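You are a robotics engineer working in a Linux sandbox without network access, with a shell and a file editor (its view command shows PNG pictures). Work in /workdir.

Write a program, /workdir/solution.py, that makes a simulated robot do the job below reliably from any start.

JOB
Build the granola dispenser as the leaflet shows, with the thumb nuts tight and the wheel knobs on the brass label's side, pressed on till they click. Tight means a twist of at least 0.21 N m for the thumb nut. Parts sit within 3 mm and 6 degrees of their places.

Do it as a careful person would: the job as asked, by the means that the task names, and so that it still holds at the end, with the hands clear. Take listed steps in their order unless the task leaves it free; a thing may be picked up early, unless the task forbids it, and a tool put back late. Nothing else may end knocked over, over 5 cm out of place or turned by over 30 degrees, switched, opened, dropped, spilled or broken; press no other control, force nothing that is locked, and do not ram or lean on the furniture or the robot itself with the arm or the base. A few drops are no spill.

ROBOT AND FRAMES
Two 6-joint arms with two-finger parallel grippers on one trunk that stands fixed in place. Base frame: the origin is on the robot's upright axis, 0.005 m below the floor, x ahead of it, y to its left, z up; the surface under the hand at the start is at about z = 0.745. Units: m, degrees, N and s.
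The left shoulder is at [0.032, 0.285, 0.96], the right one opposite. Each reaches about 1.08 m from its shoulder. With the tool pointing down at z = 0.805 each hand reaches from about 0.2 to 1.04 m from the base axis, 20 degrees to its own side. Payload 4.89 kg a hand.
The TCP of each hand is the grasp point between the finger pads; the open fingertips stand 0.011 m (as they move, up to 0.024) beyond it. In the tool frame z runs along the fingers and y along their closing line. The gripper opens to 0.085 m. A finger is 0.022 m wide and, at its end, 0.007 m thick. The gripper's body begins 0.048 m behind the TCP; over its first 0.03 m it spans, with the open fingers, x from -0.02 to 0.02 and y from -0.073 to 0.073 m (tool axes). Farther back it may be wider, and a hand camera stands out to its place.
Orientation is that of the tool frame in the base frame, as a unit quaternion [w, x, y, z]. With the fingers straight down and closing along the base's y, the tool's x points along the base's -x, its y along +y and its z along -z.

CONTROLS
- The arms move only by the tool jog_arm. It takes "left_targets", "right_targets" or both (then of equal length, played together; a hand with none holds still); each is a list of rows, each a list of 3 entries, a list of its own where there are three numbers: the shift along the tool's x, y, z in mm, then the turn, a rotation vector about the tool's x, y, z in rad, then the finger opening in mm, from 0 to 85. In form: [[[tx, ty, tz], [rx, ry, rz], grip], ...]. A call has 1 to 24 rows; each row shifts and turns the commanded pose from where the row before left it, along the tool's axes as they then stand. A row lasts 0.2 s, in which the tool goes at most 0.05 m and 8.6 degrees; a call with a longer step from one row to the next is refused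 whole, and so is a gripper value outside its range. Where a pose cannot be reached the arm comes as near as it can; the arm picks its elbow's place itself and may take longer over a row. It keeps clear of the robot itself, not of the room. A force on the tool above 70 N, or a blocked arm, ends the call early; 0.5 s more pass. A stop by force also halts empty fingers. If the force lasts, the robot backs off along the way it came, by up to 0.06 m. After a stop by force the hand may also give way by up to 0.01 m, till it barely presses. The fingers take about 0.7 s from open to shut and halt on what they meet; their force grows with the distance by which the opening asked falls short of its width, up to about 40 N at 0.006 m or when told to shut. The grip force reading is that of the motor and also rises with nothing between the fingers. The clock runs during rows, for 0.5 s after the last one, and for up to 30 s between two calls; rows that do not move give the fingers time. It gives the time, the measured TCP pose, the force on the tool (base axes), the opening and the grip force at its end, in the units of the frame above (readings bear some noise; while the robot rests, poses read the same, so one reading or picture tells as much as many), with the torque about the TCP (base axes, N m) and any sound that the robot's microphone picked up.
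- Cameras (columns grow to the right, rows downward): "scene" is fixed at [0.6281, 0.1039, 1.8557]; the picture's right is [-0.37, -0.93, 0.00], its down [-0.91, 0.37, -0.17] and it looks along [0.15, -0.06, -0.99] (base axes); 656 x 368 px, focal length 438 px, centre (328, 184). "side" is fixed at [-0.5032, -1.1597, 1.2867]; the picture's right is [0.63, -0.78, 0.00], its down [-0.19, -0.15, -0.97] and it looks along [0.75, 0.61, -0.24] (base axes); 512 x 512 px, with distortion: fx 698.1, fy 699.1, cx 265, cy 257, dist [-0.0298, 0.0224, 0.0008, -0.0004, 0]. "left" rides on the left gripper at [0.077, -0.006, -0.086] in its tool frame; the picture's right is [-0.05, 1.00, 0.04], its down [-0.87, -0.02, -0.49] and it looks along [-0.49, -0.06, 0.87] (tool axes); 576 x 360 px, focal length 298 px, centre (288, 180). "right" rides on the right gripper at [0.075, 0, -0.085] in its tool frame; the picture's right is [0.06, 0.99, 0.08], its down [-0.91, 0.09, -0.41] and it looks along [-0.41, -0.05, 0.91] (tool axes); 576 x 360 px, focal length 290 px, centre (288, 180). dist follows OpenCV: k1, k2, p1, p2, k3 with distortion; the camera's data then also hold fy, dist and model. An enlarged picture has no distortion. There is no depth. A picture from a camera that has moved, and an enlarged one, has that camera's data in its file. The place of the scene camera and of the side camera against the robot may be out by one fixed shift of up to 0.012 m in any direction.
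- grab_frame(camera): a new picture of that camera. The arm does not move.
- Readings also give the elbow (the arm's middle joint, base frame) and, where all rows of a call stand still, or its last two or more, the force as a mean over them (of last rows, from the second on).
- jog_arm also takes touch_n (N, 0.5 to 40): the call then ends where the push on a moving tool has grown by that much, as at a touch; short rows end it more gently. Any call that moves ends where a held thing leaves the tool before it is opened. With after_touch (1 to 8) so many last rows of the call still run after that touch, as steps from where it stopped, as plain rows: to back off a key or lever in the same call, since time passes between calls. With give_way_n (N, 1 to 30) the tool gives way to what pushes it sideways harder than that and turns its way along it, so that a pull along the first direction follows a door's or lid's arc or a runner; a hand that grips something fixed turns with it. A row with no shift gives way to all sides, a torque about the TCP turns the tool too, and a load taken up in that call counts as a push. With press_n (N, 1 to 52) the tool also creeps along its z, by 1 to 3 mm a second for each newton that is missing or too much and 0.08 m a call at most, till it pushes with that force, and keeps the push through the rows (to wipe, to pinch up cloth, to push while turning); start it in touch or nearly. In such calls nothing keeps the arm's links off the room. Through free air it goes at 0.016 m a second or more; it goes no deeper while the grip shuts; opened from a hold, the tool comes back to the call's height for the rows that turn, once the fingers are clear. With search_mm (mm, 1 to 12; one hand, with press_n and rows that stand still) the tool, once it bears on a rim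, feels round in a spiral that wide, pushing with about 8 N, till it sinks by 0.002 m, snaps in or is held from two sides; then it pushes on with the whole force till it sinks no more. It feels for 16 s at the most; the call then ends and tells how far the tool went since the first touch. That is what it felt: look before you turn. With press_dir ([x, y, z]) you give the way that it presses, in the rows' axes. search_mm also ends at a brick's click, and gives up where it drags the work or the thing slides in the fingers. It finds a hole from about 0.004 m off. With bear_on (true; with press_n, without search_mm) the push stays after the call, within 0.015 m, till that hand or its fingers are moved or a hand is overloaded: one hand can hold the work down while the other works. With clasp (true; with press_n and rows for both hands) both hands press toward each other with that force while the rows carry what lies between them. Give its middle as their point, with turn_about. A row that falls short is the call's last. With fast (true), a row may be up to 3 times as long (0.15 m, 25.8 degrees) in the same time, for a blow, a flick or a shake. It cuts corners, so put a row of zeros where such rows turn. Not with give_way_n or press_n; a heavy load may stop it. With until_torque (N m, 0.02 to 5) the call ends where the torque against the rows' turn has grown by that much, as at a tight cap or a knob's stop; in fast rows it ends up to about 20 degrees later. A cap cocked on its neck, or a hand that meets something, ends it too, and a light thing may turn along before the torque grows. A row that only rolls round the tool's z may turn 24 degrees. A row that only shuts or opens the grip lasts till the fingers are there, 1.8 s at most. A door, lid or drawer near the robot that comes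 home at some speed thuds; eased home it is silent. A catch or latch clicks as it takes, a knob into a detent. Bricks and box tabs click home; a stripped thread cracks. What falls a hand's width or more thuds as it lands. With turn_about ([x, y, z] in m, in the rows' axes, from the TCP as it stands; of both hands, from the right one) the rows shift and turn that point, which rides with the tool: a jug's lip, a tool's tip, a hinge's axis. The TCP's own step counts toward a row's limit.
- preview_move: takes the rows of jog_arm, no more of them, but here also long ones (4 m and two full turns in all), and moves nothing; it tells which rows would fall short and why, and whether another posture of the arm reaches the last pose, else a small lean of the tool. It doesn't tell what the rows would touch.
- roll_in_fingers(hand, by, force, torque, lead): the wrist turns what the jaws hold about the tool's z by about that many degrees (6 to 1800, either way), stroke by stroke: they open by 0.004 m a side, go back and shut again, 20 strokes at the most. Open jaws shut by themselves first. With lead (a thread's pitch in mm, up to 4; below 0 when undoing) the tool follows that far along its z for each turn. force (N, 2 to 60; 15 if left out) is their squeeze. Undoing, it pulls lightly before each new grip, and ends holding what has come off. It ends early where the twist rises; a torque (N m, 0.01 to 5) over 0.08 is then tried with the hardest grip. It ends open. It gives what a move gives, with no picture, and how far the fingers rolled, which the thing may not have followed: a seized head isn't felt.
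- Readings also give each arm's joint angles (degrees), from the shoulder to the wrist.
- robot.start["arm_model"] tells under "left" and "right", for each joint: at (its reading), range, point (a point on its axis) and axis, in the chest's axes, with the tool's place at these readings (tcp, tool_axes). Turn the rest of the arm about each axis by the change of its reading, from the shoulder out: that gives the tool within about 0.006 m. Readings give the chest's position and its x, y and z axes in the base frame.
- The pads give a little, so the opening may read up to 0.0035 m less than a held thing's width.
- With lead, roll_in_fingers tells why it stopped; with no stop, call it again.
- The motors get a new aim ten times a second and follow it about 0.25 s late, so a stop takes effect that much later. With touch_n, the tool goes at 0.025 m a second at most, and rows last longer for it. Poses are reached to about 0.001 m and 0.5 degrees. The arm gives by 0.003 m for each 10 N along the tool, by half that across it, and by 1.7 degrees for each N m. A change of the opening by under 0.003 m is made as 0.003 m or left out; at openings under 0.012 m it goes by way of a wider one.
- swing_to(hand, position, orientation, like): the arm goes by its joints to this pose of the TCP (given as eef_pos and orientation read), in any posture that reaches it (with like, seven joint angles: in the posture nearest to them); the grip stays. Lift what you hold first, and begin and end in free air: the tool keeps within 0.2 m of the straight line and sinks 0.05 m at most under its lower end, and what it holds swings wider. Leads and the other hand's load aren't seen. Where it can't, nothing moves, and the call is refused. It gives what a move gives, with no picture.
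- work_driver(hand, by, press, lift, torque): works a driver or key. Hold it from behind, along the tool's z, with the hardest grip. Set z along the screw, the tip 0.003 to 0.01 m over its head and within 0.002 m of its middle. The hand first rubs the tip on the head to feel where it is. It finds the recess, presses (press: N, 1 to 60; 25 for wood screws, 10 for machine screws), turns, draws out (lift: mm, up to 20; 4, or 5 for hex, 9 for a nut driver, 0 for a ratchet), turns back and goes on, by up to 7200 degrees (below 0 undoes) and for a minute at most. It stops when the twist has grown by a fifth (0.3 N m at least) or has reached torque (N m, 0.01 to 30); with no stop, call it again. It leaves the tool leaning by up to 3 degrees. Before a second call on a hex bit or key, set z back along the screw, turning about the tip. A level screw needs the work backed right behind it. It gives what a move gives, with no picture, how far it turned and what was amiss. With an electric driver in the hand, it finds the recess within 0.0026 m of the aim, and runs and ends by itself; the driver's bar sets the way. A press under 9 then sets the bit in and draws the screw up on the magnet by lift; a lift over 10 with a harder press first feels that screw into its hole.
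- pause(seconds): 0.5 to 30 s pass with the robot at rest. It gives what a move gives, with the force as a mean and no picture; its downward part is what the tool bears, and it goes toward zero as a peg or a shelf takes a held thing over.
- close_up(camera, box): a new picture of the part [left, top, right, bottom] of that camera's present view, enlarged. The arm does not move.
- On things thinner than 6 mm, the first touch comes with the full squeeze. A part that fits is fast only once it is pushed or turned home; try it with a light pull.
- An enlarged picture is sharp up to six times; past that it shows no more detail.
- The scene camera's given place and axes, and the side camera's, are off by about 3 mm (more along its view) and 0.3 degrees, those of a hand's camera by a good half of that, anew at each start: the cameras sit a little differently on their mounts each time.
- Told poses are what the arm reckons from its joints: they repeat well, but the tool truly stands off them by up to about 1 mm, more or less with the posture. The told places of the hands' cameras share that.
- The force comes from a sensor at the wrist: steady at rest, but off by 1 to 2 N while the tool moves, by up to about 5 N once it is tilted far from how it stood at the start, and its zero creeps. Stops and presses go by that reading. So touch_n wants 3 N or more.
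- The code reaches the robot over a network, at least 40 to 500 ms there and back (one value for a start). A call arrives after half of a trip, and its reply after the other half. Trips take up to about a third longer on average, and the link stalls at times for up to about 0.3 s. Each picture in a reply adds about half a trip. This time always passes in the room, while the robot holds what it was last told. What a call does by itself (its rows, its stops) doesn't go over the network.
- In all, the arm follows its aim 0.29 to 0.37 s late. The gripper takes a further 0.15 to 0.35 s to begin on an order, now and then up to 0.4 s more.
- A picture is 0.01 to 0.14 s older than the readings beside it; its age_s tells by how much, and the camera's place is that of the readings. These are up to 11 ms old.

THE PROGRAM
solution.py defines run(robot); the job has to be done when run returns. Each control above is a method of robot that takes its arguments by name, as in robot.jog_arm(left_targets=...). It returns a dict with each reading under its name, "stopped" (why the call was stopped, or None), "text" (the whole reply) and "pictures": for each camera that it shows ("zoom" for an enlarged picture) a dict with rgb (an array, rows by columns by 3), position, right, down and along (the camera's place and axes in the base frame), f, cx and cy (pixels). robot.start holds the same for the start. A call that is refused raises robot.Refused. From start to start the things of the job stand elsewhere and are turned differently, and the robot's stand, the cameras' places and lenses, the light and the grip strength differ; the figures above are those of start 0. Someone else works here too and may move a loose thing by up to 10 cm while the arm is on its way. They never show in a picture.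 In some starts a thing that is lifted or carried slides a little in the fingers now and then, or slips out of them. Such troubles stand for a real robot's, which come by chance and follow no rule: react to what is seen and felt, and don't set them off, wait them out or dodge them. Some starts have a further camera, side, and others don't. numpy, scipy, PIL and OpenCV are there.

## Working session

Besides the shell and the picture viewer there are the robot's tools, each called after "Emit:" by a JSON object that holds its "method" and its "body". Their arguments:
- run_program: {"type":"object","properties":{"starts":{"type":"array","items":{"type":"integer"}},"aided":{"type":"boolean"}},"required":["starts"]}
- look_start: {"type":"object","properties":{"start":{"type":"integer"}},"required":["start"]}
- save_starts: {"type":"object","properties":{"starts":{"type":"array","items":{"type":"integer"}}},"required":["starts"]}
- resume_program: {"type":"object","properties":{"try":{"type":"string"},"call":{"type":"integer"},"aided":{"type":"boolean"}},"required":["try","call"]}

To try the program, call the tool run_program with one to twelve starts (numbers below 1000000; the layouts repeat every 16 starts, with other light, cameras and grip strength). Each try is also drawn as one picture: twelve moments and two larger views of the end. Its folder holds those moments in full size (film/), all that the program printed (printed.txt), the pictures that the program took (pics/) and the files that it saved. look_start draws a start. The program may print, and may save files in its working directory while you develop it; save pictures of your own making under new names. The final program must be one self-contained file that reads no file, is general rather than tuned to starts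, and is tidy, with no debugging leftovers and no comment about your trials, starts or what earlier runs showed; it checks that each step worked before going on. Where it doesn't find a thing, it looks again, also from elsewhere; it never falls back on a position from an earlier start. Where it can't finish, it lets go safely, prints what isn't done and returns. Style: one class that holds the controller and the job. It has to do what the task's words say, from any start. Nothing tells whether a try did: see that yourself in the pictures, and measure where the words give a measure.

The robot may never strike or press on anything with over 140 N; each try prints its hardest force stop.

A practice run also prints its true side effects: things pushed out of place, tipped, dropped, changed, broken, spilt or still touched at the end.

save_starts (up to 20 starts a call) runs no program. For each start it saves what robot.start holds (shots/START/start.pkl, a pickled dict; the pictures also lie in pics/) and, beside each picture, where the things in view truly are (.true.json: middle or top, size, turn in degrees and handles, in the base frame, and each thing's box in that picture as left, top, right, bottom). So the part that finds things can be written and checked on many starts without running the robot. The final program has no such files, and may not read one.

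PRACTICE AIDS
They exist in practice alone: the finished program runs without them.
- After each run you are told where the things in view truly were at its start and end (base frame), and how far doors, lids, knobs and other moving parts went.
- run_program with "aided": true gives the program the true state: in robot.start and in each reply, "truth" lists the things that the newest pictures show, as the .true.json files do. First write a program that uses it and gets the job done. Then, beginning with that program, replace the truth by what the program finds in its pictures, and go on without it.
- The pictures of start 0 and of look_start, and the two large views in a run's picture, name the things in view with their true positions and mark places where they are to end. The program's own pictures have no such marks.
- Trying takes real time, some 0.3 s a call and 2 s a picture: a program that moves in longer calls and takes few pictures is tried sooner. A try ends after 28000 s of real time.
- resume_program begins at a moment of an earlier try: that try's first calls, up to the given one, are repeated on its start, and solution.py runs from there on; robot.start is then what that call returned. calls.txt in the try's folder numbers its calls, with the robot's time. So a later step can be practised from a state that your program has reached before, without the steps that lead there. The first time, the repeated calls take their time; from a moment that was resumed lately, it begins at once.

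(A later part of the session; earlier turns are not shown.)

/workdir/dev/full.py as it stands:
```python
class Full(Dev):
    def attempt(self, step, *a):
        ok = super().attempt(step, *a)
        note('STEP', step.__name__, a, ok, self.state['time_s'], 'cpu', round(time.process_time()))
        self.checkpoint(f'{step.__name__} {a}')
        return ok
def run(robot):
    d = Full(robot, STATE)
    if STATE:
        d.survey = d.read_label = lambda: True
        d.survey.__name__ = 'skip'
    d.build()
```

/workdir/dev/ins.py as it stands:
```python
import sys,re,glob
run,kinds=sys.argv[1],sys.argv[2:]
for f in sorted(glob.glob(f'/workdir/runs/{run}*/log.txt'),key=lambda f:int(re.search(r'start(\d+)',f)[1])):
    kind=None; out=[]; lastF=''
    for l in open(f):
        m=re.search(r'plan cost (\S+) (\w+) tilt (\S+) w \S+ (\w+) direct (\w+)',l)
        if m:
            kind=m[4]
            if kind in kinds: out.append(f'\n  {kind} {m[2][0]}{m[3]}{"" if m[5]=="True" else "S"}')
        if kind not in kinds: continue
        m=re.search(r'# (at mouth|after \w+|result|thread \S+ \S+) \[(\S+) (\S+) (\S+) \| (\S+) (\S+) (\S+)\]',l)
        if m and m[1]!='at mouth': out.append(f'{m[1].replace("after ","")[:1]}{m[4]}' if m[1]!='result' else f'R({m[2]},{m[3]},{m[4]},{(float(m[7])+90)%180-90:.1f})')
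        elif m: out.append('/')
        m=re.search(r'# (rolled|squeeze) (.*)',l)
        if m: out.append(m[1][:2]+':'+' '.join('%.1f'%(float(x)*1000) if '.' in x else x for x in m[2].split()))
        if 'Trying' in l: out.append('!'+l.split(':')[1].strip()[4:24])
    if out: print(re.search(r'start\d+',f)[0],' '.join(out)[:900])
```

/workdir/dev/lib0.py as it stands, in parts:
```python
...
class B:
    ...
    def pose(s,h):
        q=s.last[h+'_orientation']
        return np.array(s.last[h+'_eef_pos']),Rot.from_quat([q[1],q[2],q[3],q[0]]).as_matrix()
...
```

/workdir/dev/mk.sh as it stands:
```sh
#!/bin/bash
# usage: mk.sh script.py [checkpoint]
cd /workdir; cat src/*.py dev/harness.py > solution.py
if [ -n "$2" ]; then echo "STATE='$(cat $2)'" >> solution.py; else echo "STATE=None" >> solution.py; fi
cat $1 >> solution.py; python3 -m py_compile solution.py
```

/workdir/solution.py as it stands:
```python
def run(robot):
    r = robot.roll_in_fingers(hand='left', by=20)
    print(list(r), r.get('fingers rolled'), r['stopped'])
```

Emit:
{"method": "resume_program", "body": {"try": "022_start8", "call": 1}}

```text
start 8: the program ran to its end; ended at 4 s after 1 calls; force stops 0; side effects: none; picture: runs/023_start8/film.png
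truly, at the start (base frame, m): granola dispenser base middle [0.834, 0.053, 0.796], turned -72.0 degrees; bridge plate middle [0.651, -0.156, 0.75], turned 71.0 degrees; crumb dish middle [0.69, 0.339, 0.753], turned 80.0 degrees; granola chute middle [0.955, 0.206, 0.781], turned -135.0 degrees; portion wheel middle [0.825, 0.339, 0.763], turned -106.0 degrees; granola hopper middle [0.786, 0.23, 0.801], turned -159.0 degrees; hopper lid middle [0.772, -0.3, 0.758], turned 4.0 degrees; crumb dish middle [0.634, -0.379, 0.753], turned 48.0 degrees; granola chute middle [0.865, -0.278, 0.781], turned -83.0 degrees; portion wheel middle [0.639, 0.097, 0.763], turned -77.0 degrees; granola hopper middle [0.967, -0.109, 0.801], turned 1.0 degrees; hopper lid middle [0.771, -0.175, 0.758], turned -118.0 degrees; thumb nut middle [0.914, 0.343, 0.752], turned -37.0 degrees; wheel knob middle [0.924, -0.42, 0.757], turned -121.0 degrees; thumb nut middle [0.679, 0.255, 0.752], turned 18.0 degrees; wheel knob middle [0.975, -0.29, 0.757], turned -143.0 degrees
truly, at the end (base frame, m): granola dispenser base middle [0.834, 0.053, 0.796], turned -72.0 degrees; bridge plate middle [0.651, -0.156, 0.75], turned 71.0 degrees; crumb dish middle [0.69, 0.339, 0.753], turned 80.0 degrees; granola chute middle [0.955, 0.206, 0.781], turned -135.0 degrees; portion wheel middle [0.825, 0.339, 0.763], turned -106.0 degrees; granola hopper middle [0.786, 0.23, 0.801], turned -159.0 degrees; hopper lid middle [0.772, -0.3, 0.758], turned 4.0 degrees; crumb dish middle [0.634, -0.379, 0.753], turned 48.0 degrees; granola chute middle [0.865, -0.278, 0.781], turned -83.0 degrees; portion wheel middle [0.639, 0.097, 0.763], turned -77.0 degrees; granola hopper middle [0.967, -0.109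, 0.801], turned 1.0 degrees; hopper lid middle [0.771, -0.175, 0.758], turned -118.0 degrees; thumb nut middle [0.914, 0.343, 0.752], turned -37.0 degrees; wheel knob middle [0.924, -0.42, 0.757], turned -121.0 degrees; thumb nut middle [0.679, 0.255, 0.752], turned 18.0 degrees; wheel knob middle [0.975, -0.29, 0.757], turned -143.0 degrees
['stopped', 'text', 'time_s', 'left_eef_pos', 'left_orientation', 'left_ft_force', 'left_mean force', 'left_moment', 'left_gripper_width', 'left_grasp_force', 'left_joint angles', 'left_elbow', 'right_eef_pos', 'right_orientation', 'right_ft_force', 'right_mean force', 'right_moment', 'right_gripper_width', 'right_grasp_force', 'right_joint angles', 'right_elbow', 'chest position', 'chest axes', 'fingers rolled', 'strokes', 'pictures'] 0.0 the jaws are shut, and hold nothing
```

```bash
cd /workdir && dev/mk.sh dev/full.py
```

```text
(no output)
```

Emit:
{"method": "run_program", "body": {"starts": [48,49,51,54,55,57,58,59,60,61,62,63]}}

```text
start 48: the program ran to its end; ended at 219 s after 113 calls; force stops 0; side effects: none; picture: runs/024_start48/film.png
truly, at the start (base frame, m): granola dispenser base middle [0.87, -0.111, 0.795], turned 166.0 degrees; bridge plate middle [0.654, -0.132, 0.75], turned -108.0 degrees; crumb dish middle [0.775, 0.147, 0.753], turned -113.0 degrees; granola chute middle [1.089, 0.275, 0.781], turned 21.0 degrees; portion wheel middle [0.838, 0.241, 0.763], turned -118.0 degrees; granola hopper middle [1.011, 0.121, 0.8], turned 37.0 degrees; hopper lid middle [0.801, -0.488, 0.758], turned -43.0 degrees; crumb dish middle [0.753, -0.276, 0.753], turned -79.0 degrees; granola chute middle [0.573, -0.447, 0.781], turned -141.0 degrees; portion wheel middle [0.871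, 0.126, 0.763], turned 168.0 degrees; granola hopper middle [0.671, -0.525, 0.8], turned 70.0 degrees; hopper lid middle [1.001, -0.276, 0.758], turned 178.0 degrees; thumb nut middle [0.912, 0.335, 0.752], turned -67.0 degrees; wheel knob middle [0.775, 0.23, 0.756], turned 77.0 degrees; thumb nut middle [0.571, -0.356, 0.752], turned -83.0 degrees; wheel knob middle [0.9, -0.498, 0.756], turned 172.0 degrees
truly, at the end (base frame, m): granola dispenser base middle [0.869, -0.111, 0.795], turned 166.0 degrees; bridge plate middle [0.698, -0.048, 0.75], turned -108.0 degrees; crumb dish middle [0.915, -0.124, 0.768], turned 166.0 degrees; granola chute middle [1.089, 0.275, 0.781], turned 21.0 degrees; portion wheel middle [0.838, 0.241, 0.763], turned -118.0 degrees; granola hopper middle [1.011, 0.121, 0.8], turned 37.0 degrees; hopper lid middle [0.801, -0.488, 0.758], turned -43.0 degrees; crumb dish middle [0.823, -0.099, 0.768], turned -14.0 degrees; granola chute middle [0.573, -0.447, 0.781], turned -141.0 degrees; portion wheel middle [0.871, 0.126, 0.763], turned 168.0 degrees; granola hopper middle [0.671, -0.525, 0.8], turned 70.0 degrees; hopper lid middle [1.001, -0.276, 0.758], turned 178.0 degrees; thumb nut middle [0.912, 0.335, 0.752], turned -67.0 degrees; wheel knob middle [0.775, 0.23, 0.756], turned 77.0 degrees; thumb nut middle [0.571, -0.356, 0.752], turned -83.0 degrees; wheel knob middle [0.9, -0.498, 0.756], turned 172.0 degrees
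Trying again: the fingers missed the bridge.
Trying again: no arm can bring a bridge to its place.
Trying again: no arm can bring a bridge to its place.
Trying again: no arm can bring a bridge to its place.
Trying again: no arm can bring a bridge to its place.
Trying again: no arm can bring a bridge to its place.
Trying again: no arm can bring a bridge to its place.
Not done: bridge, drawing the base near, first nut, second nut, making ready for the chutes, first chute, second chute, first wheel, second wheel, first knob, second knob, making ready for the hoppers, first hopper, second hopper, first lid, second lid.

start 49: the program ran to its end; ended at 1362 s after 463 calls; force stops 0; side effects: none; picture: runs/024_start49/film.png
truly, at the start (base frame, m): granola dispenser base middle [0.883, -0.054, 0.793], turned -105.0 degrees; bridge plate middle [0.74, -0.011, 0.746], turned 73.0 degrees; crumb dish middle [0.903, 0.182, 0.749], turned 18.0 degrees; granola chute middle [0.961, 0.373, 0.778], turned 135.0 degrees; portion wheel middle [0.775, 0.384, 0.76], turned -125.0 degrees; granola hopper middle [0.97, 0.277, 0.799], turned 101.0 degrees; hopper lid middle [0.747, 0.476, 0.754], turned -83.0 degrees; crumb dish middle [0.651, -0.442, 0.749], turned -64.0 degrees; granola chute middle [0.904, -0.311, 0.778], turned 43.0 degrees; portion wheel middle [0.741, -0.352, 0.76], turned -100.0 degrees; granola hopper middle [1.063, -0.117, 0.799], turned 60.0 degrees; hopper lid middle [0.797, -0.458, 0.754], turned 103.0 degrees; thumb nut middle [0.935, 0.444, 0.748], turned -5.0 degrees; wheel knob middle [0.743, 0.166, 0.753], turned -108.0 degrees; thumb nut middle [0.801, -0.289, 0.748], turned 1.0 degrees; wheel knob middle [0.698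, -0.301, 0.753], turned -33.0 degrees
truly, at the end (base frame, m): granola dispenser base middle [0.858, -0.042, 0.793], turned -95.0 degrees; bridge plate middle [0.858, -0.042, 0.828], turned 85.0 degrees; crumb dish middle [0.854, -0.092, 0.765], turned -95.0 degrees; granola chute middle [0.853, -0.091, 0.849], turned 85.0 degrees; portion wheel middle [0.854, 0.01, 0.858], turned -95.0 degrees; granola hopper middle [0.862, 0.009, 0.932], turned 84.0 degrees; hopper lid middle [0.861, 0.009, 0.996], turned -96.0 degrees; crumb dish middle [0.863, 0.007, 0.765], turned 85.0 degrees; granola chute middle [0.862, 0.009, 0.849], turned 85.0 degrees; portion wheel middle [0.845, -0.089, 0.858], turned -95.0 degrees; granola hopper middle [0.853, -0.091, 0.932], turned 85.0 degrees; hopper lid middle [0.852, -0.09, 0.996], turned 85.0 degrees; thumb nut middle [0.87, 0.081, 0.84], turned -71.0 degrees; wheel knob middle [0.811, -0.086, 0.858], turned 85.0 degrees; thumb nut middle [0.847, -0.165, 0.84], turned -62.0 degrees; wheel knob middle [0.821, 0.013, 0.858], turned 85.0 degrees
Trying again: the lid slipped out of the fingers.
The dispenser is built.

start 51: the program ran to its end; ended at 1244 s after 406 calls; force stops 0; side effects: none; picture: runs/024_start51/film.png
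truly, at the start (base frame, m): granola dispenser base middle [0.941, -0.336, 0.786], turned 0.0 degrees; bridge plate middle [0.721, -0.189, 0.738], turned -100.0 degrees; crumb dish middle [0.742, 0.03, 0.741], turned -24.0 degrees; granola chute middle [0.964, -0.19, 0.771], turned -5.0 degrees; portion wheel middle [0.917, 0.089, 0.752], turned -128.0 degrees; granola hopper middle [0.919, -0.087, 0.792], turned -159.0 degrees; hopper lid middle [0.907, 0.225, 0.747], turned -25.0 degrees; crumb dish middle [0.635, -0.518, 0.741], turned -147.0 degrees; granola chute middle [0.586, -0.637, 0.771], turned 87.0 degrees; portion wheel middle [0.72, -0.617, 0.752], turned -72.0 degrees; granola hopper middle [0.935, -0.629, 0.792], turned -68.0 degrees; hopper lid middle [0.785, -0.508, 0.747], turned 18.0 degrees; thumb nut middle [0.818, 0.024, 0.741], turned -55.0 degrees; wheel knob middle [0.727, -0.675, 0.745], turned -124.0 degrees; thumb nut middle [0.934, -0.762, 0.741], turned 49.0 degrees; wheel knob middle [0.825, -0.058, 0.745], turned -71.0 degrees
truly, at the end (base frame, m): granola dispenser base middle [0.808, -0.379, 0.786], turned 0.0 degrees; bridge plate middle [0.808, -0.38, 0.822], turned 180.0 degrees; crumb dish middle [0.859, -0.378, 0.757], turned 0.0 degrees; granola chute middle [0.757, -0.38, 0.842], turned 0.0 degrees; portion wheel middle [0.757, -0.388, 0.852], turned 0.0 degrees; granola hopper middle [0.858, -0.379, 0.927], turned 180.0 degrees; hopper lid middle [0.758, -0.38, 0.992], turned -180.0 degrees; crumb dish middle [0.757, -0.379, 0.757], turned 180.0 degrees; granola chute middle [0.858, -0.38, 0.842], turned 0.0 degrees; portion wheel middle [0.858, -0.388, 0.852], turned 0.0 degrees; granola hopper middle [0.758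, -0.38, 0.927], turned 0.0 degrees; hopper lid middle [0.858, -0.38, 0.992], turned 0.0 degrees; thumb nut middle [0.934, -0.379, 0.834], turned 109.0 degrees; wheel knob middle [0.757, -0.422, 0.852], turned 180.0 degrees; thumb nut middle [0.683, -0.379, 0.834], turned -116.0 degrees; wheel knob middle [0.858, -0.422, 0.852], turned 180.0 degrees
The dispenser is built.

start 54: the program ran to its end; ended at 954 s after 395 calls; force stops 0; side effects: none; picture: runs/024_start54/film.png
truly, at the start (base frame, m): granola dispenser base middle [0.924, 0.031, 0.801], turned 176.0 degrees; bridge plate middle [0.68, 0.022, 0.755], turned -103.0 degrees; crumb dish middle [0.767, 0.47, 0.758], turned 63.0 degrees; granola chute middle [0.634, 0.418, 0.786], turned -124.0 degrees; portion wheel middle [0.74, 0.339, 0.768], turned -109.0 degrees; granola hopper middle [0.892, 0.251, 0.807], turned 10.0 degrees; hopper lid middle [0.757, 0.245, 0.763], turned -150.0 degrees; crumb dish middle [0.695, -0.312, 0.758], turned 31.0 degrees; granola chute middle [0.844, -0.438, 0.786], turned 81.0 degrees; portion wheel middle [0.787, -0.266, 0.768], turned -93.0 degrees; granola hopper middle [1.055, -0.187, 0.807], turned -64.0 degrees; hopper lid middle [0.914, -0.184, 0.763], turned -165.0 degrees; thumb nut middle [0.675, 0.505, 0.757], turned -177.0 degrees; wheel knob middle [0.66, -0.207, 0.761], turned 106.0 degrees; thumb nut middle [0.923, 0.408, 0.757], turned -61.0 degrees; wheel knob middle [0.642, -0.524, 0.761], turned 46.0 degrees
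truly, at the end (base frame, m): granola dispenser base middle [0.748, 0.1, 0.801], turned 176.0 degrees; bridge plate middle [0.747, 0.1, 0.835], turned 176.0 degrees; crumb dish middle [0.796, 0.096, 0.773], turned -5.0 degrees; granola chute middle [0.796, 0.096, 0.855], turned 175.0 degrees; portion wheel middle [0.698, 0.112, 0.865], turned 175.0 degrees; granola hopper middle [0.892, 0.251, 0.807], turned 10.0 degrees; hopper lid middle [0.757, 0.245, 0.763], turned -150.0 degrees; crumb dish middle [0.698, 0.103, 0.773], turned -5.0 degrees; granola chute middle [0.698, 0.104, 0.855], turned 175.0 degrees; portion wheel middle [0.797, 0.105, 0.865], turned 175.0 degrees; granola hopper middle [1.055, -0.187, 0.807], turned -64.0 degrees; hopper lid middle [0.914, -0.184, 0.763], turned -165.0 degrees; thumb nut middle [0.868, 0.09, 0.847], turned 4.0 degrees; wheel knob middle [0.623, -0.186, 0.766], turned 45.0 degrees; thumb nut middle [0.627, 0.109, 0.847], turned 117.0 degrees; wheel knob middle [0.642, -0.524, 0.761], turned 46.0 degrees
Trying again: the knob slipped out of the fingers.
Trying again: the fingers missed the knob.
Trying again: the fingers missed the knob.
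Trying again: the fingers missed the knob.
Trying again: the knob isn't where it was.
Trying again: the knob isn't where it was.
Trying again: the knob isn't where it was.
Not done: first knob, second knob, making ready for the hoppers, first hopper, second hopper, first lid, second lid.

start 55: the program ran to its end; ended at 1187 s after 402 calls; force stops 0; side effects: none; picture: runs/024_start55/film.png
truly, at the start (base frame, m): granola dispenser base middle [0.817, 0.15, 0.799], turned -79.0 degrees; bridge plate middle [0.654, 0.105, 0.752], turned -69.0 degrees; crumb dish middle [0.616, 0.385, 0.755], turned -31.0 degrees; granola chute middle [0.782, 0.493, 0.784], turned -138.0 degrees; portion wheel middle [0.722, 0.386, 0.766], turned -79.0 degrees; granola hopper middle [0.905, 0.315, 0.804], turned -46.0 degrees; hopper lid middle [0.733, 0.611, 0.76], turned -89.0 degrees; crumb dish middle [0.915, -0.096, 0.755], turned 155.0 degrees; granola chute middle [0.998, -0.163, 0.784], turned 51.0 degrees; portion wheel middle [0.88, -0.242, 0.766], turned -110.0 degrees; granola hopper middle [1.055, 0.011, 0.804], turned -159.0 degrees; hopper lid middle [1.013, 0.197, 0.76], turned -24.0 degrees; thumb nut middle [0.803, 0.383, 0.755], turned 105.0 degrees; wheel knob middle [0.817, -0.26, 0.759], turned 179.0 degrees; thumb nut middle [0.587, 0.46, 0.755], turned -120.0 degrees; wheel knob middle [0.797, -0.084, 0.759], turned 73.0 degrees
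truly, at the end (base frame, m): granola dispenser base middle [0.817, 0.151, 0.799], turned -79.0 degrees; bridge plate middle [0.818, 0.151, 0.833], turned -79.0 degrees; crumb dish middle [0.827, 0.103, 0.77], turned -79.0 degrees; granola chute middle [0.827, 0.104, 0.853], turned -79.0 degrees; portion wheel middle [0.8, 0.198, 0.862], turned -79.0 degrees; granola hopper middle [0.827, 0.104, 0.934], turned -79.0 degrees; hopper lid middle [0.827, 0.104, 0.997], turned -79.0 degrees; crumb dish middle [0.808, 0.199, 0.77], turned 101.0 degrees; granola chute middle [0.808, 0.199, 0.853], turned 101.0 degrees; portion wheel middle [0.819, 0.103, 0.862], turned -79.0 degrees; granola hopper middle [0.809, 0.199, 0.934], turned 101.0 degrees; hopper lid middle [0.808, 0.2, 0.997], turned -79.0 degrees; thumb nut middle [0.794, 0.269, 0.845], turned 89.0 degrees; wheel knob middle [0.768, 0.192, 0.862], turned 101.0 degrees; thumb nut middle [0.841, 0.032, 0.845], turned -152.0 degrees; wheel knob middle [0.787, 0.096, 0.862], turned -79.0 degrees
The dispenser is built.

start 57: the program ran to its end; ended at 1320 s after 430 calls; force stops 0; side effects: none; picture: runs/024_start57/film.png
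truly, at the start (base frame, m): granola dispenser base middle [0.956, 0.328, 0.783], turned -168.0 degrees; bridge plate middle [0.68, 0.185, 0.735], turned -78.0 degrees; crumb dish middle [0.827, 0.765, 0.738], turned -143.0 degrees; granola chute middle [0.923, 0.641, 0.768], turned -57.0 degrees; portion wheel middle [1.007, 0.074, 0.749], turned -83.0 degrees; granola hopper middle [0.939, 0.53, 0.788], turned -57.0 degrees; hopper lid middle [0.881, 0.01, 0.743], turned -135.0 degrees; crumb dish middle [0.964, -0.183, 0.738], turned -174.0 degrees; granola chute middle [0.75, -0.165, 0.768], turned 64.0 degrees; portion wheel middle [0.662, 0.51, 0.749], turned 107.0 degrees; granola hopper middle [0.838, 0.137, 0.788], turned 89.0 degrees; hopper lid middle [0.813, 0.584, 0.743], turned 154.0 degrees; thumb nut middle [0.775, 0.435, 0.738], turned 6.0 degrees; wheel knob middle [0.84, 0.462, 0.742], turned -28.0 degrees; thumb nut middle [0.83, -0.232, 0.738], turned 145.0 degrees; wheel knob middle [0.794, -0.064, 0.742], turned -147.0 degrees
truly, at the end (base frame, m): granola dispenser base middle [0.808, 0.327, 0.783], turned -167.0 degrees; bridge plate middle [0.808, 0.327, 0.818], turned 13.0 degrees; crumb dish middle [0.858, 0.337, 0.754], turned -167.0 degrees; granola chute middle [0.759, 0.316, 0.839], turned 12.0 degrees; portion wheel middle [0.758, 0.324, 0.848], turned -168.0 degrees; granola hopper middle [0.759, 0.316, 0.923], turned 12.0 degrees; hopper lid middle [0.856, 0.338, 0.987], turned -167.0 degrees; crumb dish middle [0.759, 0.315, 0.754], turned -167.0 degrees; granola chute middle [0.857, 0.338, 0.839], turned 13.0 degrees; portion wheel middle [0.855, 0.346, 0.848], turned -167.0 degrees; granola hopper middle [0.857,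 0.338, 0.923], turned -167.0 degrees; hopper lid middle [0.758, 0.315, 0.987], turned 12.0 degrees; thumb nut middle [0.93, 0.353, 0.83], turned 23.0 degrees; wheel knob middle [0.75, 0.357, 0.848], turned 12.0 degrees; thumb nut middle [0.687, 0.299, 0.83], turned -138.0 degrees; wheel knob middle [0.848, 0.38, 0.848], turned 13.0 degrees
Trying again: the fingers missed the nut.
The dispenser is built.

start 58: the program ran to its end; ended at 1773 s after 904 calls; force stops 0; side effects: none; picture: runs/024_start58/film.png
truly, at the start (base frame, m): granola dispenser base middle [0.825, 0.025, 0.785], turned -100.0 degrees; bridge plate middle [0.661, 0.004, 0.739], turned -75.0 degrees; crumb dish middle [0.68, 0.233, 0.742], turned -85.0 degrees; granola chute middle [0.947, 0.197, 0.77], turned 153.0 degrees; portion wheel middle [0.945, -0.197, 0.752], turned 66.0 degrees; granola hopper middle [0.855, 0.375, 0.79], turned 167.0 degrees; hopper lid middle [0.642, 0.362, 0.747], turned 11.0 degrees; crumb dish middle [0.744, -0.186, 0.742], turned -88.0 degrees; granola chute middle [1.082, -0.308, 0.77], turned 63.0 degrees; portion wheel middle [0.824, -0.324, 0.752], turned -69.0 degrees; granola hopper middle [1.066, -0.146, 0.79], turned 153.0 degrees; hopper lid middle [0.977, 0.0, 0.747], turned -75.0 degrees; thumb nut middle [0.72, 0.467, 0.741], turned 51.0 degrees; wheel knob middle [0.773, 0.325, 0.745], turned 43.0 degrees; thumb nut middle [0.74, -0.35, 0.741], turned 145.0 degrees; wheel knob middle [0.804, -0.389, 0.745], turned -67.0 degrees
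truly, at the end (base frame, m): granola dispenser base middle [0.824, 0.026, 0.785], turned -100.0 degrees; bridge plate middle [0.824, 0.026, 0.818], turned -100.0 degrees; crumb dish middle [0.833, 0.073, 0.757], turned -100.0 degrees; granola chute middle [0.832, 0.073, 0.838], turned 80.0 degrees; portion wheel middle [0.806, -0.02, 0.847], turned -100.0 degrees; granola hopper middle [0.855, 0.375, 0.79], turned 167.0 degrees; hopper lid middle [0.642, 0.362, 0.747], turned 11.0 degrees; crumb dish middle [0.817, -0.022, 0.757], turned -100.0 degrees; granola chute middle [0.815, -0.022, 0.838], turned 80.0 degrees; portion wheel middle [0.825, 0.075, 0.847], turned -100.0 degrees; granola hopper middle [1.066, -0.146, 0.79], turned 153.0 degrees; hopper lid middle [0.977, 0.0, 0.747], turned -75.0 degrees; thumb nut middle [0.846, 0.143, 0.83], turned -164.0 degrees; wheel knob middle [0.793, 0.08, 0.847], turned 80.0 degrees; thumb nut middle [0.803, -0.092, 0.83], turned -20.0 degrees; wheel knob middle [0.778, -0.016, 0.768], turned -30.0 degrees
Trying again: the nut slipped out of the fingers.
Trying again: the knob slipped out of the fingers.
Trying again: the knob doesn't click.
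Trying again: a knob is nowhere to be seen.
Trying again: a knob is nowhere to be seen.
Trying again: the knob doesn't click.
Trying again: a knob is nowhere to be seen.
Trying again: a knob is nowhere to be seen.
Trying again: a knob is nowhere to be seen.
Not done: second knob, making ready for the hoppers, first hopper, second hopper, first lid, second lid.

start 59: the program ran to its end; ended at 1206 s after 422 calls; force stops 0; side effects: none; picture: runs/024_start59/film.png
truly, at the start (base frame, m): granola dispenser base middle [0.818, 0.09, 0.783], turned -92.0 degrees; bridge plate middle [0.649, 0.192, 0.736], turned 109.0 degrees; crumb dish middle [0.663, 0.527, 0.739], turned 79.0 degrees; granola chute middle [0.958, 0.205, 0.768], turned -53.0 degrees; portion wheel middle [0.69, 0.435, 0.749], turned -61.0 degrees; granola hopper middle [0.805, 0.576, 0.789], turned 53.0 degrees; hopper lid middle [0.805, -0.27, 0.744], turned -165.0 degrees; crumb dish middle [0.803, -0.13, 0.739], turned -133.0 degrees; granola chute middle [1.024, 0.025, 0.768], turned 176.0 degrees; portion wheel middle [0.853, 0.377, 0.749], turned 33.0 degrees; granola hopper middle [0.976, -0.274, 0.789], turned -142.0 degrees; hopper lid middle [0.971, 0.12, 0.744], turned -154.0 degrees; thumb nut middle [0.738, 0.275, 0.738], turned -145.0 degrees; wheel knob middle [0.569, 0.445, 0.742], turned 137.0 degrees; thumb nut middle [0.861, -0.32, 0.738], turned 89.0 degrees; wheel knob middle [0.696, -0.269, 0.742], turned -81.0 degrees
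truly, at the end (base frame, m): granola dispenser base middle [0.818, 0.09, 0.783], turned -92.0 degrees; bridge plate middle [0.818, 0.091, 0.819], turned 88.0 degrees; crumb dish middle [0.82, 0.141, 0.754], turned -92.0 degrees; granola chute middle [0.815, 0.041, 0.839], turned -92.0 degrees; portion wheel middle [0.808, 0.041, 0.849], turned -92.0 degrees; granola hopper middle [0.819, 0.14, 0.923], turned -92.0 degrees; hopper lid middle [0.818, 0.14, 0.988], turned -92.0 degrees; crumb dish middle [0.817, 0.04, 0.754], turned 88.0 degrees; granola chute middle [0.819, 0.141, 0.839], turned 88.0 degrees; portion wheel middle [0.811, 0.141, 0.849], turned -92.0 degrees; granola hopper middle [0.815, 0.04, 0.923], turned -92.0 degrees; hopper lid middle [0.815, 0.041, 0.988], turned -92.0 degrees; thumb nut middle [0.822, 0.214, 0.831], turned 159.0 degrees; wheel knob middle [0.777, 0.142, 0.849], turned 88.0 degrees; thumb nut middle [0.814, -0.035, 0.831], turned 79.0 degrees; wheel knob middle [0.773, 0.043, 0.849], turned 88.0 degrees
Trying again: the dish slipped out of the fingers.
Trying again: the lid doesn't sit well in the fingers.
Trying again: the lid slipped out of the fingers.
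The dispenser is built.

start 60: the program ran to its end; ended at 1038 s after 397 calls; force stops 0; side effects: none; picture: runs/024_start60/film.png
truly, at the start (base frame, m): granola dispenser base middle [0.816, -0.201, 0.78], turned -8.0 degrees; bridge plate middle [0.624, -0.156, 0.735], turned -92.0 degrees; crumb dish middle [0.685, 0.148, 0.738], turned 17.0 degrees; granola chute middle [0.917, 0.182, 0.766], turned 174.0 degrees; portion wheel middle [0.733, 0.276, 0.748], turned -72.0 degrees; granola hopper middle [0.927, 0.059, 0.785], turned -26.0 degrees; hopper lid middle [1.016, -0.085, 0.743], turned 9.0 degrees; crumb dish middle [0.797, -0.007, 0.738], turned 40.0 degrees; granola chute middle [0.706, -0.574, 0.766], turned 179.0 degrees; portion wheel middle [0.87, -0.452, 0.748], turned -62.0 degrees; granola hopper middle [0.87, -0.579, 0.785], turned -151.0 degrees; hopper lid middle [0.769, -0.383, 0.743], turned -96.0 degrees; thumb nut middle [0.657, -0.401, 0.737], turned -86.0 degrees; wheel knob middle [0.607, -0.633, 0.741], turned 52.0 degrees; thumb nut middle [0.662, 0.034, 0.737], turned -146.0 degrees; wheel knob middle [0.758, 0.362, 0.741], turned 139.0 degrees
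truly, at the end (base frame, m): granola dispenser base middle [0.788, -0.203, 0.78], turned -9.0 degrees; bridge plate middle [0.788, -0.203, 0.813], turned 171.0 degrees; crumb dish middle [0.836, -0.21, 0.753], turned -9.0 degrees; granola chute middle [0.74, -0.195, 0.833], turned 171.0 degrees; portion wheel middle [0.739, -0.203, 0.842], turned -9.0 degrees; granola hopper middle [0.74, -0.195, 0.913], turned -9.0 degrees; hopper lid middle [0.741, -0.195, 0.974], turned -10.0 degrees; crumb dish middle [0.741, -0.195, 0.753], turned -10.0 degrees; granola chute middle [0.835, -0.21, 0.833], turned 171.0 degrees; portion wheel middle [0.833, -0.218, 0.842], turned -10.0 degrees; granola hopper middle [0.835, -0.21, 0.913], turned 171.0 degrees; hopper lid middle [0.835, -0.21, 0.974], turned -9.0 degrees; thumb nut middle [0.672, -0.183, 0.825], turned 58.0 degrees; wheel knob middle [0.828, -0.25, 0.842], turned 170.0 degrees; thumb nut middle [0.905, -0.222, 0.825], turned -45.0 degrees; wheel knob middle [0.733, -0.235, 0.842], turned -9.0 degrees
Trying again: the fingers missed the wheel.
The dispenser is built.

start 61: the program ran to its end; ended at 1452 s after 521 calls; force stops 0; side effects: none; picture: runs/024_start61/film.png
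truly, at the start (base frame, m): granola dispenser base middle [0.907, 0.144, 0.79], turned 17.0 degrees; bridge plate middle [0.665, 0.142, 0.744], turned -73.0 degrees; crumb dish middle [0.596, 0.449, 0.747], turned -73.0 degrees; granola chute middle [0.874, 0.616, 0.776], turned 160.0 degrees; portion wheel middle [0.786, 0.531, 0.757], turned -109.0 degrees; granola hopper middle [0.861, 0.428, 0.796], turned -85.0 degrees; hopper lid middle [0.768, 0.273, 0.752], turned -162.0 degrees; crumb dish middle [0.736, -0.053, 0.747], turned 161.0 degrees; granola chute middle [1.072, -0.11, 0.776], turned 37.0 degrees; portion wheel middle [1.001, -0.101, 0.757], turned -32.0 degrees; granola hopper middle [0.934, -0.033, 0.796], turned 17.0 degrees; hopper lid middle [0.956, -0.264, 0.752], turned -15.0 degrees; thumb nut middle [0.658, 0.572, 0.746], turned -15.0 degrees; wheel knob middle [0.748, 0.431, 0.751], turned -106.0 degrees; thumb nut middle [0.772, -0.242, 0.746], turned -116.0 degrees; wheel knob middle [0.785, -0.355, 0.751], turned -72.0 degrees
truly, at the end (base frame, m): granola dispenser base middle [0.776, 0.142, 0.79], turned 8.0 degrees; bridge plate middle [0.775, 0.143, 0.824], turned 8.0 degrees; crumb dish middle [0.727, 0.136, 0.762], turned -172.0 degrees; granola chute middle [0.823, 0.149, 0.844], turned 7.0 degrees; portion wheel middle [0.824, 0.142, 0.854], turned 8.0 degrees; granola hopper middle [0.727, 0.136, 0.925], turned -172.0 degrees; hopper lid middle [0.823, 0.151, 0.988], turned -173.0 degrees; crumb dish middle [0.824, 0.149, 0.762], turned -172.0 degrees; granola chute middle [0.726, 0.136, 0.844], turned 8.0 degrees; portion wheel middle [0.727, 0.129, 0.854], turned 8.0 degrees; granola hopper middle [0.823, 0.15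, 0.925], turned 7.0 degrees; hopper lid middle [0.727, 0.136, 0.988], turned 8.0 degrees; thumb nut middle [0.895, 0.159, 0.836], turned 35.0 degrees; wheel knob middle [0.828, 0.109, 0.854], turned 9.0 degrees; thumb nut middle [0.656, 0.127, 0.836], turned 9.0 degrees; wheel knob middle [0.732, 0.096, 0.854], turned -172.0 degrees
The dispenser is built.

start 62: the program ran to its end; ended at 1298 s after 414 calls; force stops 0; side effects: none; picture: runs/024_start62/film.png
truly, at the start (base frame, m): granola dispenser base middle [0.908, 0.148, 0.785], turned 168.0 degrees; bridge plate middle [0.662, 0.089, 0.738], turned -85.0 degrees; crumb dish middle [0.806, 0.306, 0.741], turned -81.0 degrees; granola chute middle [0.901, 0.338, 0.77], turned 55.0 degrees; portion wheel middle [0.614, 0.418, 0.751], turned -87.0 degrees; granola hopper middle [0.857, 0.465, 0.791], turned -117.0 degrees; hopper lid middle [0.595, 0.525, 0.746], turned 45.0 degrees; crumb dish middle [0.757, -0.319, 0.741], turned 152.0 degrees; granola chute middle [0.891, -0.336, 0.77], turned 176.0 degrees; portion wheel middle [0.812, -0.146, 0.751], turned -33.0 degrees; granola hopper middle [1.058, -0.173, 0.791], turned 77.0 degrees; hopper lid middle [0.696, -0.139, 0.746], turned 174.0 degrees; thumb nut middle [0.723, -0.239, 0.74], turned -122.0 degrees; wheel knob middle [0.66, 0.287, 0.745], turned -14.0 degrees; thumb nut middle [0.807, 0.572, 0.74], turned -173.0 degrees; wheel knob middle [0.771, -0.061, 0.745], turned -179.0 degrees
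truly, at the end (base frame, m): granola dispenser base middle [0.761, 0.163, 0.785], turned 168.0 degrees; bridge plate middle [0.76, 0.161, 0.82], turned -12.0 degrees; crumb dish middle [0.81, 0.152, 0.756], turned 168.0 degrees; granola chute middle [0.712, 0.172, 0.841], turned -12.0 degrees; portion wheel middle [0.811, 0.159, 0.85], turned 168.0 degrees; granola hopper middle [0.81, 0.151, 0.924], turned 168.0 degrees; hopper lid middle [0.712, 0.173, 0.989], turned 168.0 degrees; crumb dish middle [0.712, 0.173, 0.756], turned 168.0 degrees; granola chute middle [0.81, 0.151, 0.841], turned 168.0 degrees; portion wheel middle [0.713, 0.18, 0.85], turned 168.0 degrees; granola hopper middle [0.712, 0.173, 0.924], turned 168.0 degrees; hopper lid middle [0.81, 0.15, 0.989], turned 168.0 degrees; thumb nut middle [0.64, 0.188, 0.832], turned -122.0 degrees; wheel knob middle [0.818, 0.192, 0.85], turned 168.0 degrees; thumb nut middle [0.882, 0.136, 0.832], turned 116.0 degrees; wheel knob middle [0.72, 0.214, 0.85], turned 162.0 degrees
The dispenser is built.

start 63: the program ran to its end; ended at 1379 s after 546 calls; force stops 0; side effects: none; picture: runs/024_start63/film.png
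truly, at the start (base frame, m): granola dispenser base middle [0.817, -0.075, 0.792], turned -94.0 degrees; bridge plate middle [0.642, -0.092, 0.744], turned -96.0 degrees; crumb dish middle [0.725, 0.233, 0.747], turned 106.0 degrees; granola chute middle [0.784, 0.358, 0.777], turned -100.0 degrees; portion wheel middle [0.873, 0.268, 0.758], turned -131.0 degrees; granola hopper middle [0.953, 0.161, 0.798], turned -16.0 degrees; hopper lid middle [0.834, 0.161, 0.752], turned -117.0 degrees; crumb dish middle [0.713, -0.621, 0.747], turned -164.0 degrees; granola chute middle [1.038, -0.267, 0.777], turned -10.0 degrees; portion wheel middle [0.865, -0.459, 0.758], turned -71.0 degrees; granola hopper middle [0.966, -0.18, 0.798], turned 124.0 degrees; hopper lid middle [0.75, -0.304, 0.752], turned 27.0 degrees; thumb nut middle [0.746, 0.145, 0.746], turned 62.0 degrees; wheel knob middle [0.9, 0.335, 0.751], turned -94.0 degrees; thumb nut middle [0.66, -0.426, 0.746], turned 164.0 degrees; wheel knob middle [0.659, -0.375, 0.751], turned 102.0 degrees
truly, at the end (base frame, m): granola dispenser base middle [0.817, -0.075, 0.792], turned -94.0 degrees; bridge plate middle [0.817, -0.075, 0.828], turned -94.0 degrees; crumb dish middle [0.822, -0.024, 0.763], turned -94.0 degrees; granola chute middle [0.82, -0.024, 0.849], turned -94.0 degrees; portion wheel middle [0.804, -0.126, 0.858], turned -94.0 degrees; granola hopper middle [0.953, 0.161, 0.798], turned -16.0 degrees; hopper lid middle [0.834, 0.161, 0.752], turned -117.0 degrees; crumb dish middle [0.813, -0.126, 0.763], turned -94.0 degrees; granola chute middle [0.813, -0.126, 0.849], turned 86.0 degrees; portion wheel middle [0.812, -0.024, 0.858], turned -94.0 degrees; granola hopper middle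 [0.72, 0.24, 0.798], turned -160.0 degrees; hopper lid middle [0.75, -0.304, 0.752], turned 27.0 degrees; thumb nut middle [0.827, 0.051, 0.84], turned -175.0 degrees; wheel knob middle [0.778, -0.022, 0.858], turned 85.0 degrees; thumb nut middle [0.808, -0.2, 0.84], turned -14.0 degrees; wheel knob middle [0.766, -0.109, 0.769], turned 38.0 degrees
Trying again: the fingers missed the wheel.
Trying again: the knob doesn't click.
Trying again: the knob doesn't click.
Trying again: the knob doesn't click.
Trying again: the knob doesn't click.
Trying again: the knob doesn't click.
Trying again: the knob doesn't click.
Trying again: the knob doesn't click.
Not done: second knob, making ready for the hoppers, first hopper, second hopper, first lid, second lid.
```

```bash
cd /workdir && cat > dev/ctx.sh <<'EOF'
#!/bin/bash
# ctx.sh run pattern before after [max]
grep -v "close_up\|travel miss\|grab_frame\|checkpoint" /workdir/runs/$1/log.txt | grep -m${5:-9} -B$3 -A$4 "$2" | sed "s/'left_targets'/L/; s/'right_targets'/R/; s/ x \[.*//; s/jog_arm //; s/the force on the tool changed.*/TOUCH/; s/; the commanded pose.*//; s/ M\[[^]]*\]//; s/ (\(left\|right\) hand)//; s/'//g" | cut -c1-${W:-170}
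EOF
chmod +x dev/ctx.sh; for r in 49 54 58 59; do echo == $r; dev/ctx.sh 024_start$r "slipped" 4 0 | grep -v "# look\|# fit"; done
```

```text
== 49
403 {R: 2} 1244.2 r [0.7915, -0.4586, 0.7793] F[-0.7, -0.8, -0.4] w0.0391 g45.0 
   # width 0.0391 0.039202233306996244
404 {R: 23} 1249.1 r [0.8751, -0.1658, 1.0577] F[-0.6, -0.8, -0.9] w0.0 g18.9 heard: thud | stopped in row 17: the held thing left the tool
   # Trying again: the lid slipped out of the fingers.
== 54
240 {L: 2} 740.3 l [0.6537, -0.202, 0.7773] F[0.6, 0.4, -0.6] w0.0317 g42.6 
   # width 0.0317 0.03264258487875777
241 {L: 24} 743.0 l [0.6542, -0.2024, 0.9644] F[0.8, 0.0, -1.8] w0.0 g34.7 heard: thud | stopped in row 8: the held thing left the tool
   # Trying again: the knob slipped out of the fingers.
== 58
100 {L: 2} 182.1 l [0.72, 0.4664, 0.7617] F[-0.6, 0.6, 0.6] w0.0281 g46.3 
   # width 0.0281 0.028318622294442215
101 {L: 21} 185.4 l [0.8038, 0.331, 0.9255] F[-0.7, 1.2, 0.3] w0.0 g36.6 heard: thud | stopped in row 12: the held thing left the tool
   # Trying again: the nut slipped out of the fingers.
--
243 {R: 2} 757.8 r [0.8067, -0.3952, 0.7593] F[2.0, 2.5, 2.7] w0.0317 g45.8 
   # width 0.0317 0.03209443860036784
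244 {R: 24} 761.8 r [0.8097, -0.3526, 0.9809] F[1.2, 2.0, 1.7] w0.0 g33.9 heard: thud | stopped in row 12: the held thing left the tool
   # Trying again: the knob slipped out of the fingers.
== 59
49 {L: 2} 111.2 l [0.6632, 0.5288, 0.7565] F[0.3, 0.5, 0.2] w0.0573 g42.8 
   # width 0.0573 0.057278089274935336
50 {L: 24} 114.5 l [0.6873, 0.4854, 0.8657] F[0.4, 0.4, -0.2] w0.0 g22.3 heard: thud | stopped in row 9: the held thing left the tool
   # Trying again: the dish slipped out of the fingers.
--
   # in hand change [1.7 0.0 3.7 | -0.00 4.98 -0.09]
   # Trying again: the lid doesnt sit well in the fingers.
363 {R: 24} 1084.7 r [0.8039, -0.2642, 0.989] F[-1.7, -0.4, -1.2] w0.0285 g0.0 heard: thud | stopped in row 16: the held thing left the tool
   # Trying again: the lid slipped out of the fingers.
```

```bash
cd /workdir && python3 dev/ins.py 024 knob | cut -c1-330; dev/ctx.sh 024_start63 "doesn't click" 42 0 1
```

```text
start49 
  knob r60 t0.0 R(0.0,-0.0,0.0,-90.0) sq:73.7 73.5 1 
  knob r60 t-0.3 R(0.0,0.0,0.0,-90.0) sq:73.9 73.5 1
start51 
  knob r-45 t0.2 R(-0.0,0.0,0.0,-90.0) sq:74.9 74.4 1 
  knob r-45 t-0.3 R(0.0,0.0,0.0,-90.0) sq:74.9 74.4 1
start54 
  knob l-45 !knob slipped out of  
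  knob l60 !fingers missed the k 
  knob l60 !fingers missed the k 
  knob l60 !fingers missed the k 
  knob l60 !knob isn't where it  
  knob l60 !knob isn't where it  
  knob l60 !knob isn't where it 
start55 
  knob l60 t-0.7 R(-0.0,0.0,0.0,-90.0) sq:72.4 71.9 1 
  knob l38 t0.7 R(-0.0,0.0,0.0,-90.0) sq:72.4 71.9 1
start57 
  knob l-45 t-0.8 R(0.0,0.0,0.0,-90.0) sq:74.3 73.8 1 
  knob l-45 t9.7 t-0.3 R(0.0,-0.0,0.0,-90.0) sq:74.3 73.8 1
start58 
  knob r60 !knob slipped out of  
  knob l60 t-0.1 R(0.0,0.0,0.0,-90.0) sq:71.3 70.8 1 
  knob l45 t-1.1 R(-0.0,0.0,0.0,-90.0) sq:56.1 70.8 0 sq:65.3 76.5 0 !knob doesn't click. !ob is nowhere to be  !ob is nowhere to be  sq:56.1 70.8 0 sq:65.3 76.5 0 !knob doesn't click. !ob is nowhere to be  !ob is nowhere to be  !ob is nowhere to be 
start59 
  knob l60 t10.4 t0.3 R(0.0,0.0,0.0,-90.0) sq:74.7 74.1 1 
  knob l60 t0.2 R(0.0,0.0,0.0,-90.0) sq:74.4 74.1 1
start60 
  knob r60 t-0.1 R(0.0,0.0,-0.0,-90.0) sq:70.5 70.3 1 
  knob r-45 t0.2 R(0.0,-0.0,0.0,-90.0) sq:70.9 70.3 1
start61 
  knob l60 t10.5 t10.8 t10.2 t10.7 t0.5 R(0.0,0.0,-0.0,-75.0) sq:72.1 71.5 1 
  knob r60 t0.7 R(0.0,0.0,0.0,-90.0) sq:71.7 71.5 0
start62 
  knob l60 t9.7 t0.1 R(-0.0,0.0,0.0,-90.0) sq:73.9 73.6 1 
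  knob l-45 t-0.5 R(0.0,-0.0,0.0,-90.0) sq:73.9 73.6 1
start63 
  knob l60 t0.1 R(0.0,-0.0,-0.0,-90.0) sq:75.1 74.9 1 
  knob l60 t-0.3 R(-0.0,0.0,0.0,-90.0) sq:75.1 74.9 0 !knob doesn't click. sq:57.7 74.9 0 sq:68.9 80.9 0 !knob doesn't click. sq:57.2 74.9 0 sq:68.9 80.9 0 !knob doesn't click. sq:57.2 74.9 0 sq:68.9 80.9 0 !knob doesn't click. sq:57.2 74.9 0 sq:68.9 80.9 0 !knob doesn't click. sq:57.2 74.9 0 sq:68.9 80.9 0 !knob doesn't click. 
294 {L: 3} 993.0 l [0.7999, -0.2108, 0.9034] F[2.1, 0.9, 1.9] w0.0328 g43.4 
   # fit chute [295] share 0.91 [813.1 -126.1 810.1 | -0.01 0.01 85.32]
   # look chute moved [0.1 0.4 0.0 | 0.00 -0.01 -0.37]
   # fit knob [296] share 0.89 [825.6 -213.1 897.7 | -45.70 -89.78 40.97]
   # fit knob [296] share 0.89 [825.6 -213.1 897.7 | -42.58 -89.77 37.86]
   # in hand change [-0.6 0.0 -0.1 | 0.08 0.01 0.13]
297 {L: 12} 996.9 l [0.7204, -0.118, 0.8634] F[1.8, 0.5, 1.8] w0.0328 g43.2 
298 {L: 4} 998.6 l [0.7411, -0.1195, 0.8639] F[1.2, 0.6, 1.7] w0.0328 g43.5 
   # miss [0.4 -0.7 0.3 | 0.10 0.13 -0.25]
299 {L: 2} 999.8 l [0.7405, -0.1205, 0.864] F[1.4, 0.5, 1.7] w0.0328 g42.5 
   # miss [0.0 0.3 0.7 | -0.33 -0.07 -0.01]
300 {L: 2} 1001.1 l [0.7407, -0.1208, 0.8628] F[1.5, 0.1, 1.5] w0.0328 g42.6 
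   # miss [-0.4 0.6 -0.5 | 0.10 0.03 0.23]
301 {L: 2} 1002.3 l [0.7416, -0.1198, 0.8631] F[1.5, 0.5, 1.9] w0.0328 g43.2 
302 {L: 3} 1003.7 l [0.7416, -0.1198, 0.863] F[1.4, 0.3, 1.9] w0.0328 g43.2 
   # miss [0.2 -0.2 -0.4 | 0.05 0.02 0.11]
303 {L: 2} 1004.9 l [0.7416, -0.1198, 0.8631] F[1.1, 0.3, 1.8] w0.0328 g43.0 
   # miss [0.2 -0.2 -0.3 | 0.05 0.02 0.11]
304 {L: 2} 1006.1 l [0.7411, -0.1205, 0.8638] F[1.4, 0.5, 1.7] w0.0328 g42.6 
   # miss [0.2 0.5 0.5 | 0.02 0.01 0.00]
305 {L: 2} 1007.4 l [0.7411, -0.1205, 0.8637] F[1.4, 0.6, 1.7] w0.0328 g43.5 
306 {L: 9, touch_n: 4} 1009.9 l [0.7571, -0.1215, 0.8635] F[0.6, 0.4, 1.7] w0.0328 g42.9 stopped in row 9: TOUCH
   # thread 0 0 [-0.2 0.1 -0.3 | 0.25 -0.03 90.03]
307 {L: 1} 1010.9 l [0.7564, -0.1208, 0.8636] F[1.7, 0.6, 1.8] w0.0328 g42.7 
308 {L: 2} 1012.5 l [0.7564, -0.1208, 0.8636] F[1.6, 0.5, 1.9] w0.0484 g0.1 
309 {L: 8} 1015.0 l [0.7165, -0.1183, 0.9324] F[2.1, 0.7, 1.5] w0.0484 g0.0 
   # result [-0.0 0.0 0.0 | 0.00 0.00 90.00]
310 {L: 18} 1019.5 l [0.7997, -0.0961, 0.9563] F[1.1, 1.0, 1.1] w0.0853 g0.0 
   # fit chute [311] share 0.94 [814.0 -126.7 810.3 | -0.00 0.01 85.61]
   # look chute moved [-0.6 -0.9 0.2 | 0.00 0.00 0.30]
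312 {L: 5} 1021.8 l [0.7996, -0.1108, 0.919] F[0.7, 1.0, 1.2] w0.0853 g0.1 
313 {L: 10, touch_n: 4} 1024.7 l [0.7993, -0.1242, 0.882] F[0.5, 0.8, 1.4] w0.0853 g0.0 
314 {L: 5} 1031.3 l [0.7971, -0.124, 0.8845] F[-4.0, 2.1, 6.0] w0.0751 g43.8 
   # squeeze 0.0751 0.07489721972220924 0
315 {L: 2} 1033.6 l [0.7968, -0.1242, 0.8856] F[1.0, 1.2, 0.7] w0.0853 g0.1 
316 {L: 8} 1036.1 l [0.8012, -0.0974, 0.9566] F[1.2, 0.9, 0.2] w0.0853 g0.1 
317 {L: 3} 1037.6 l [0.8029, -0.0949, 0.9408] F[1.0, 1.1, 1.1] w0.0853 g0.1 
   # fit chute [318] share 0.93 [813.0 -125.8 810.2 | -0.00 0.01 85.86]
   # look chute moved [0.8 1.1 -0.1 | 0.00 0.00 0.25]
319 {L: 5} 1039.9 l [0.8005, -0.1087, 0.9028] F[1.1, 0.7, 1.0] w0.0853 g0.1 
320 {L: 10, touch_n: 4} 1042.4 l [0.799, -0.1181, 0.8775] F[1.1, 0.8, 1.2] w0.0853 g0.1 stopped in row 9: TOUCH
321 {L: 8} 1044.8 l [0.8021, -0.0908, 0.952] F[1.3, 0.7, 0.8] w0.0853 g0.0 
   # Trying again: the knob doesnt click.
```

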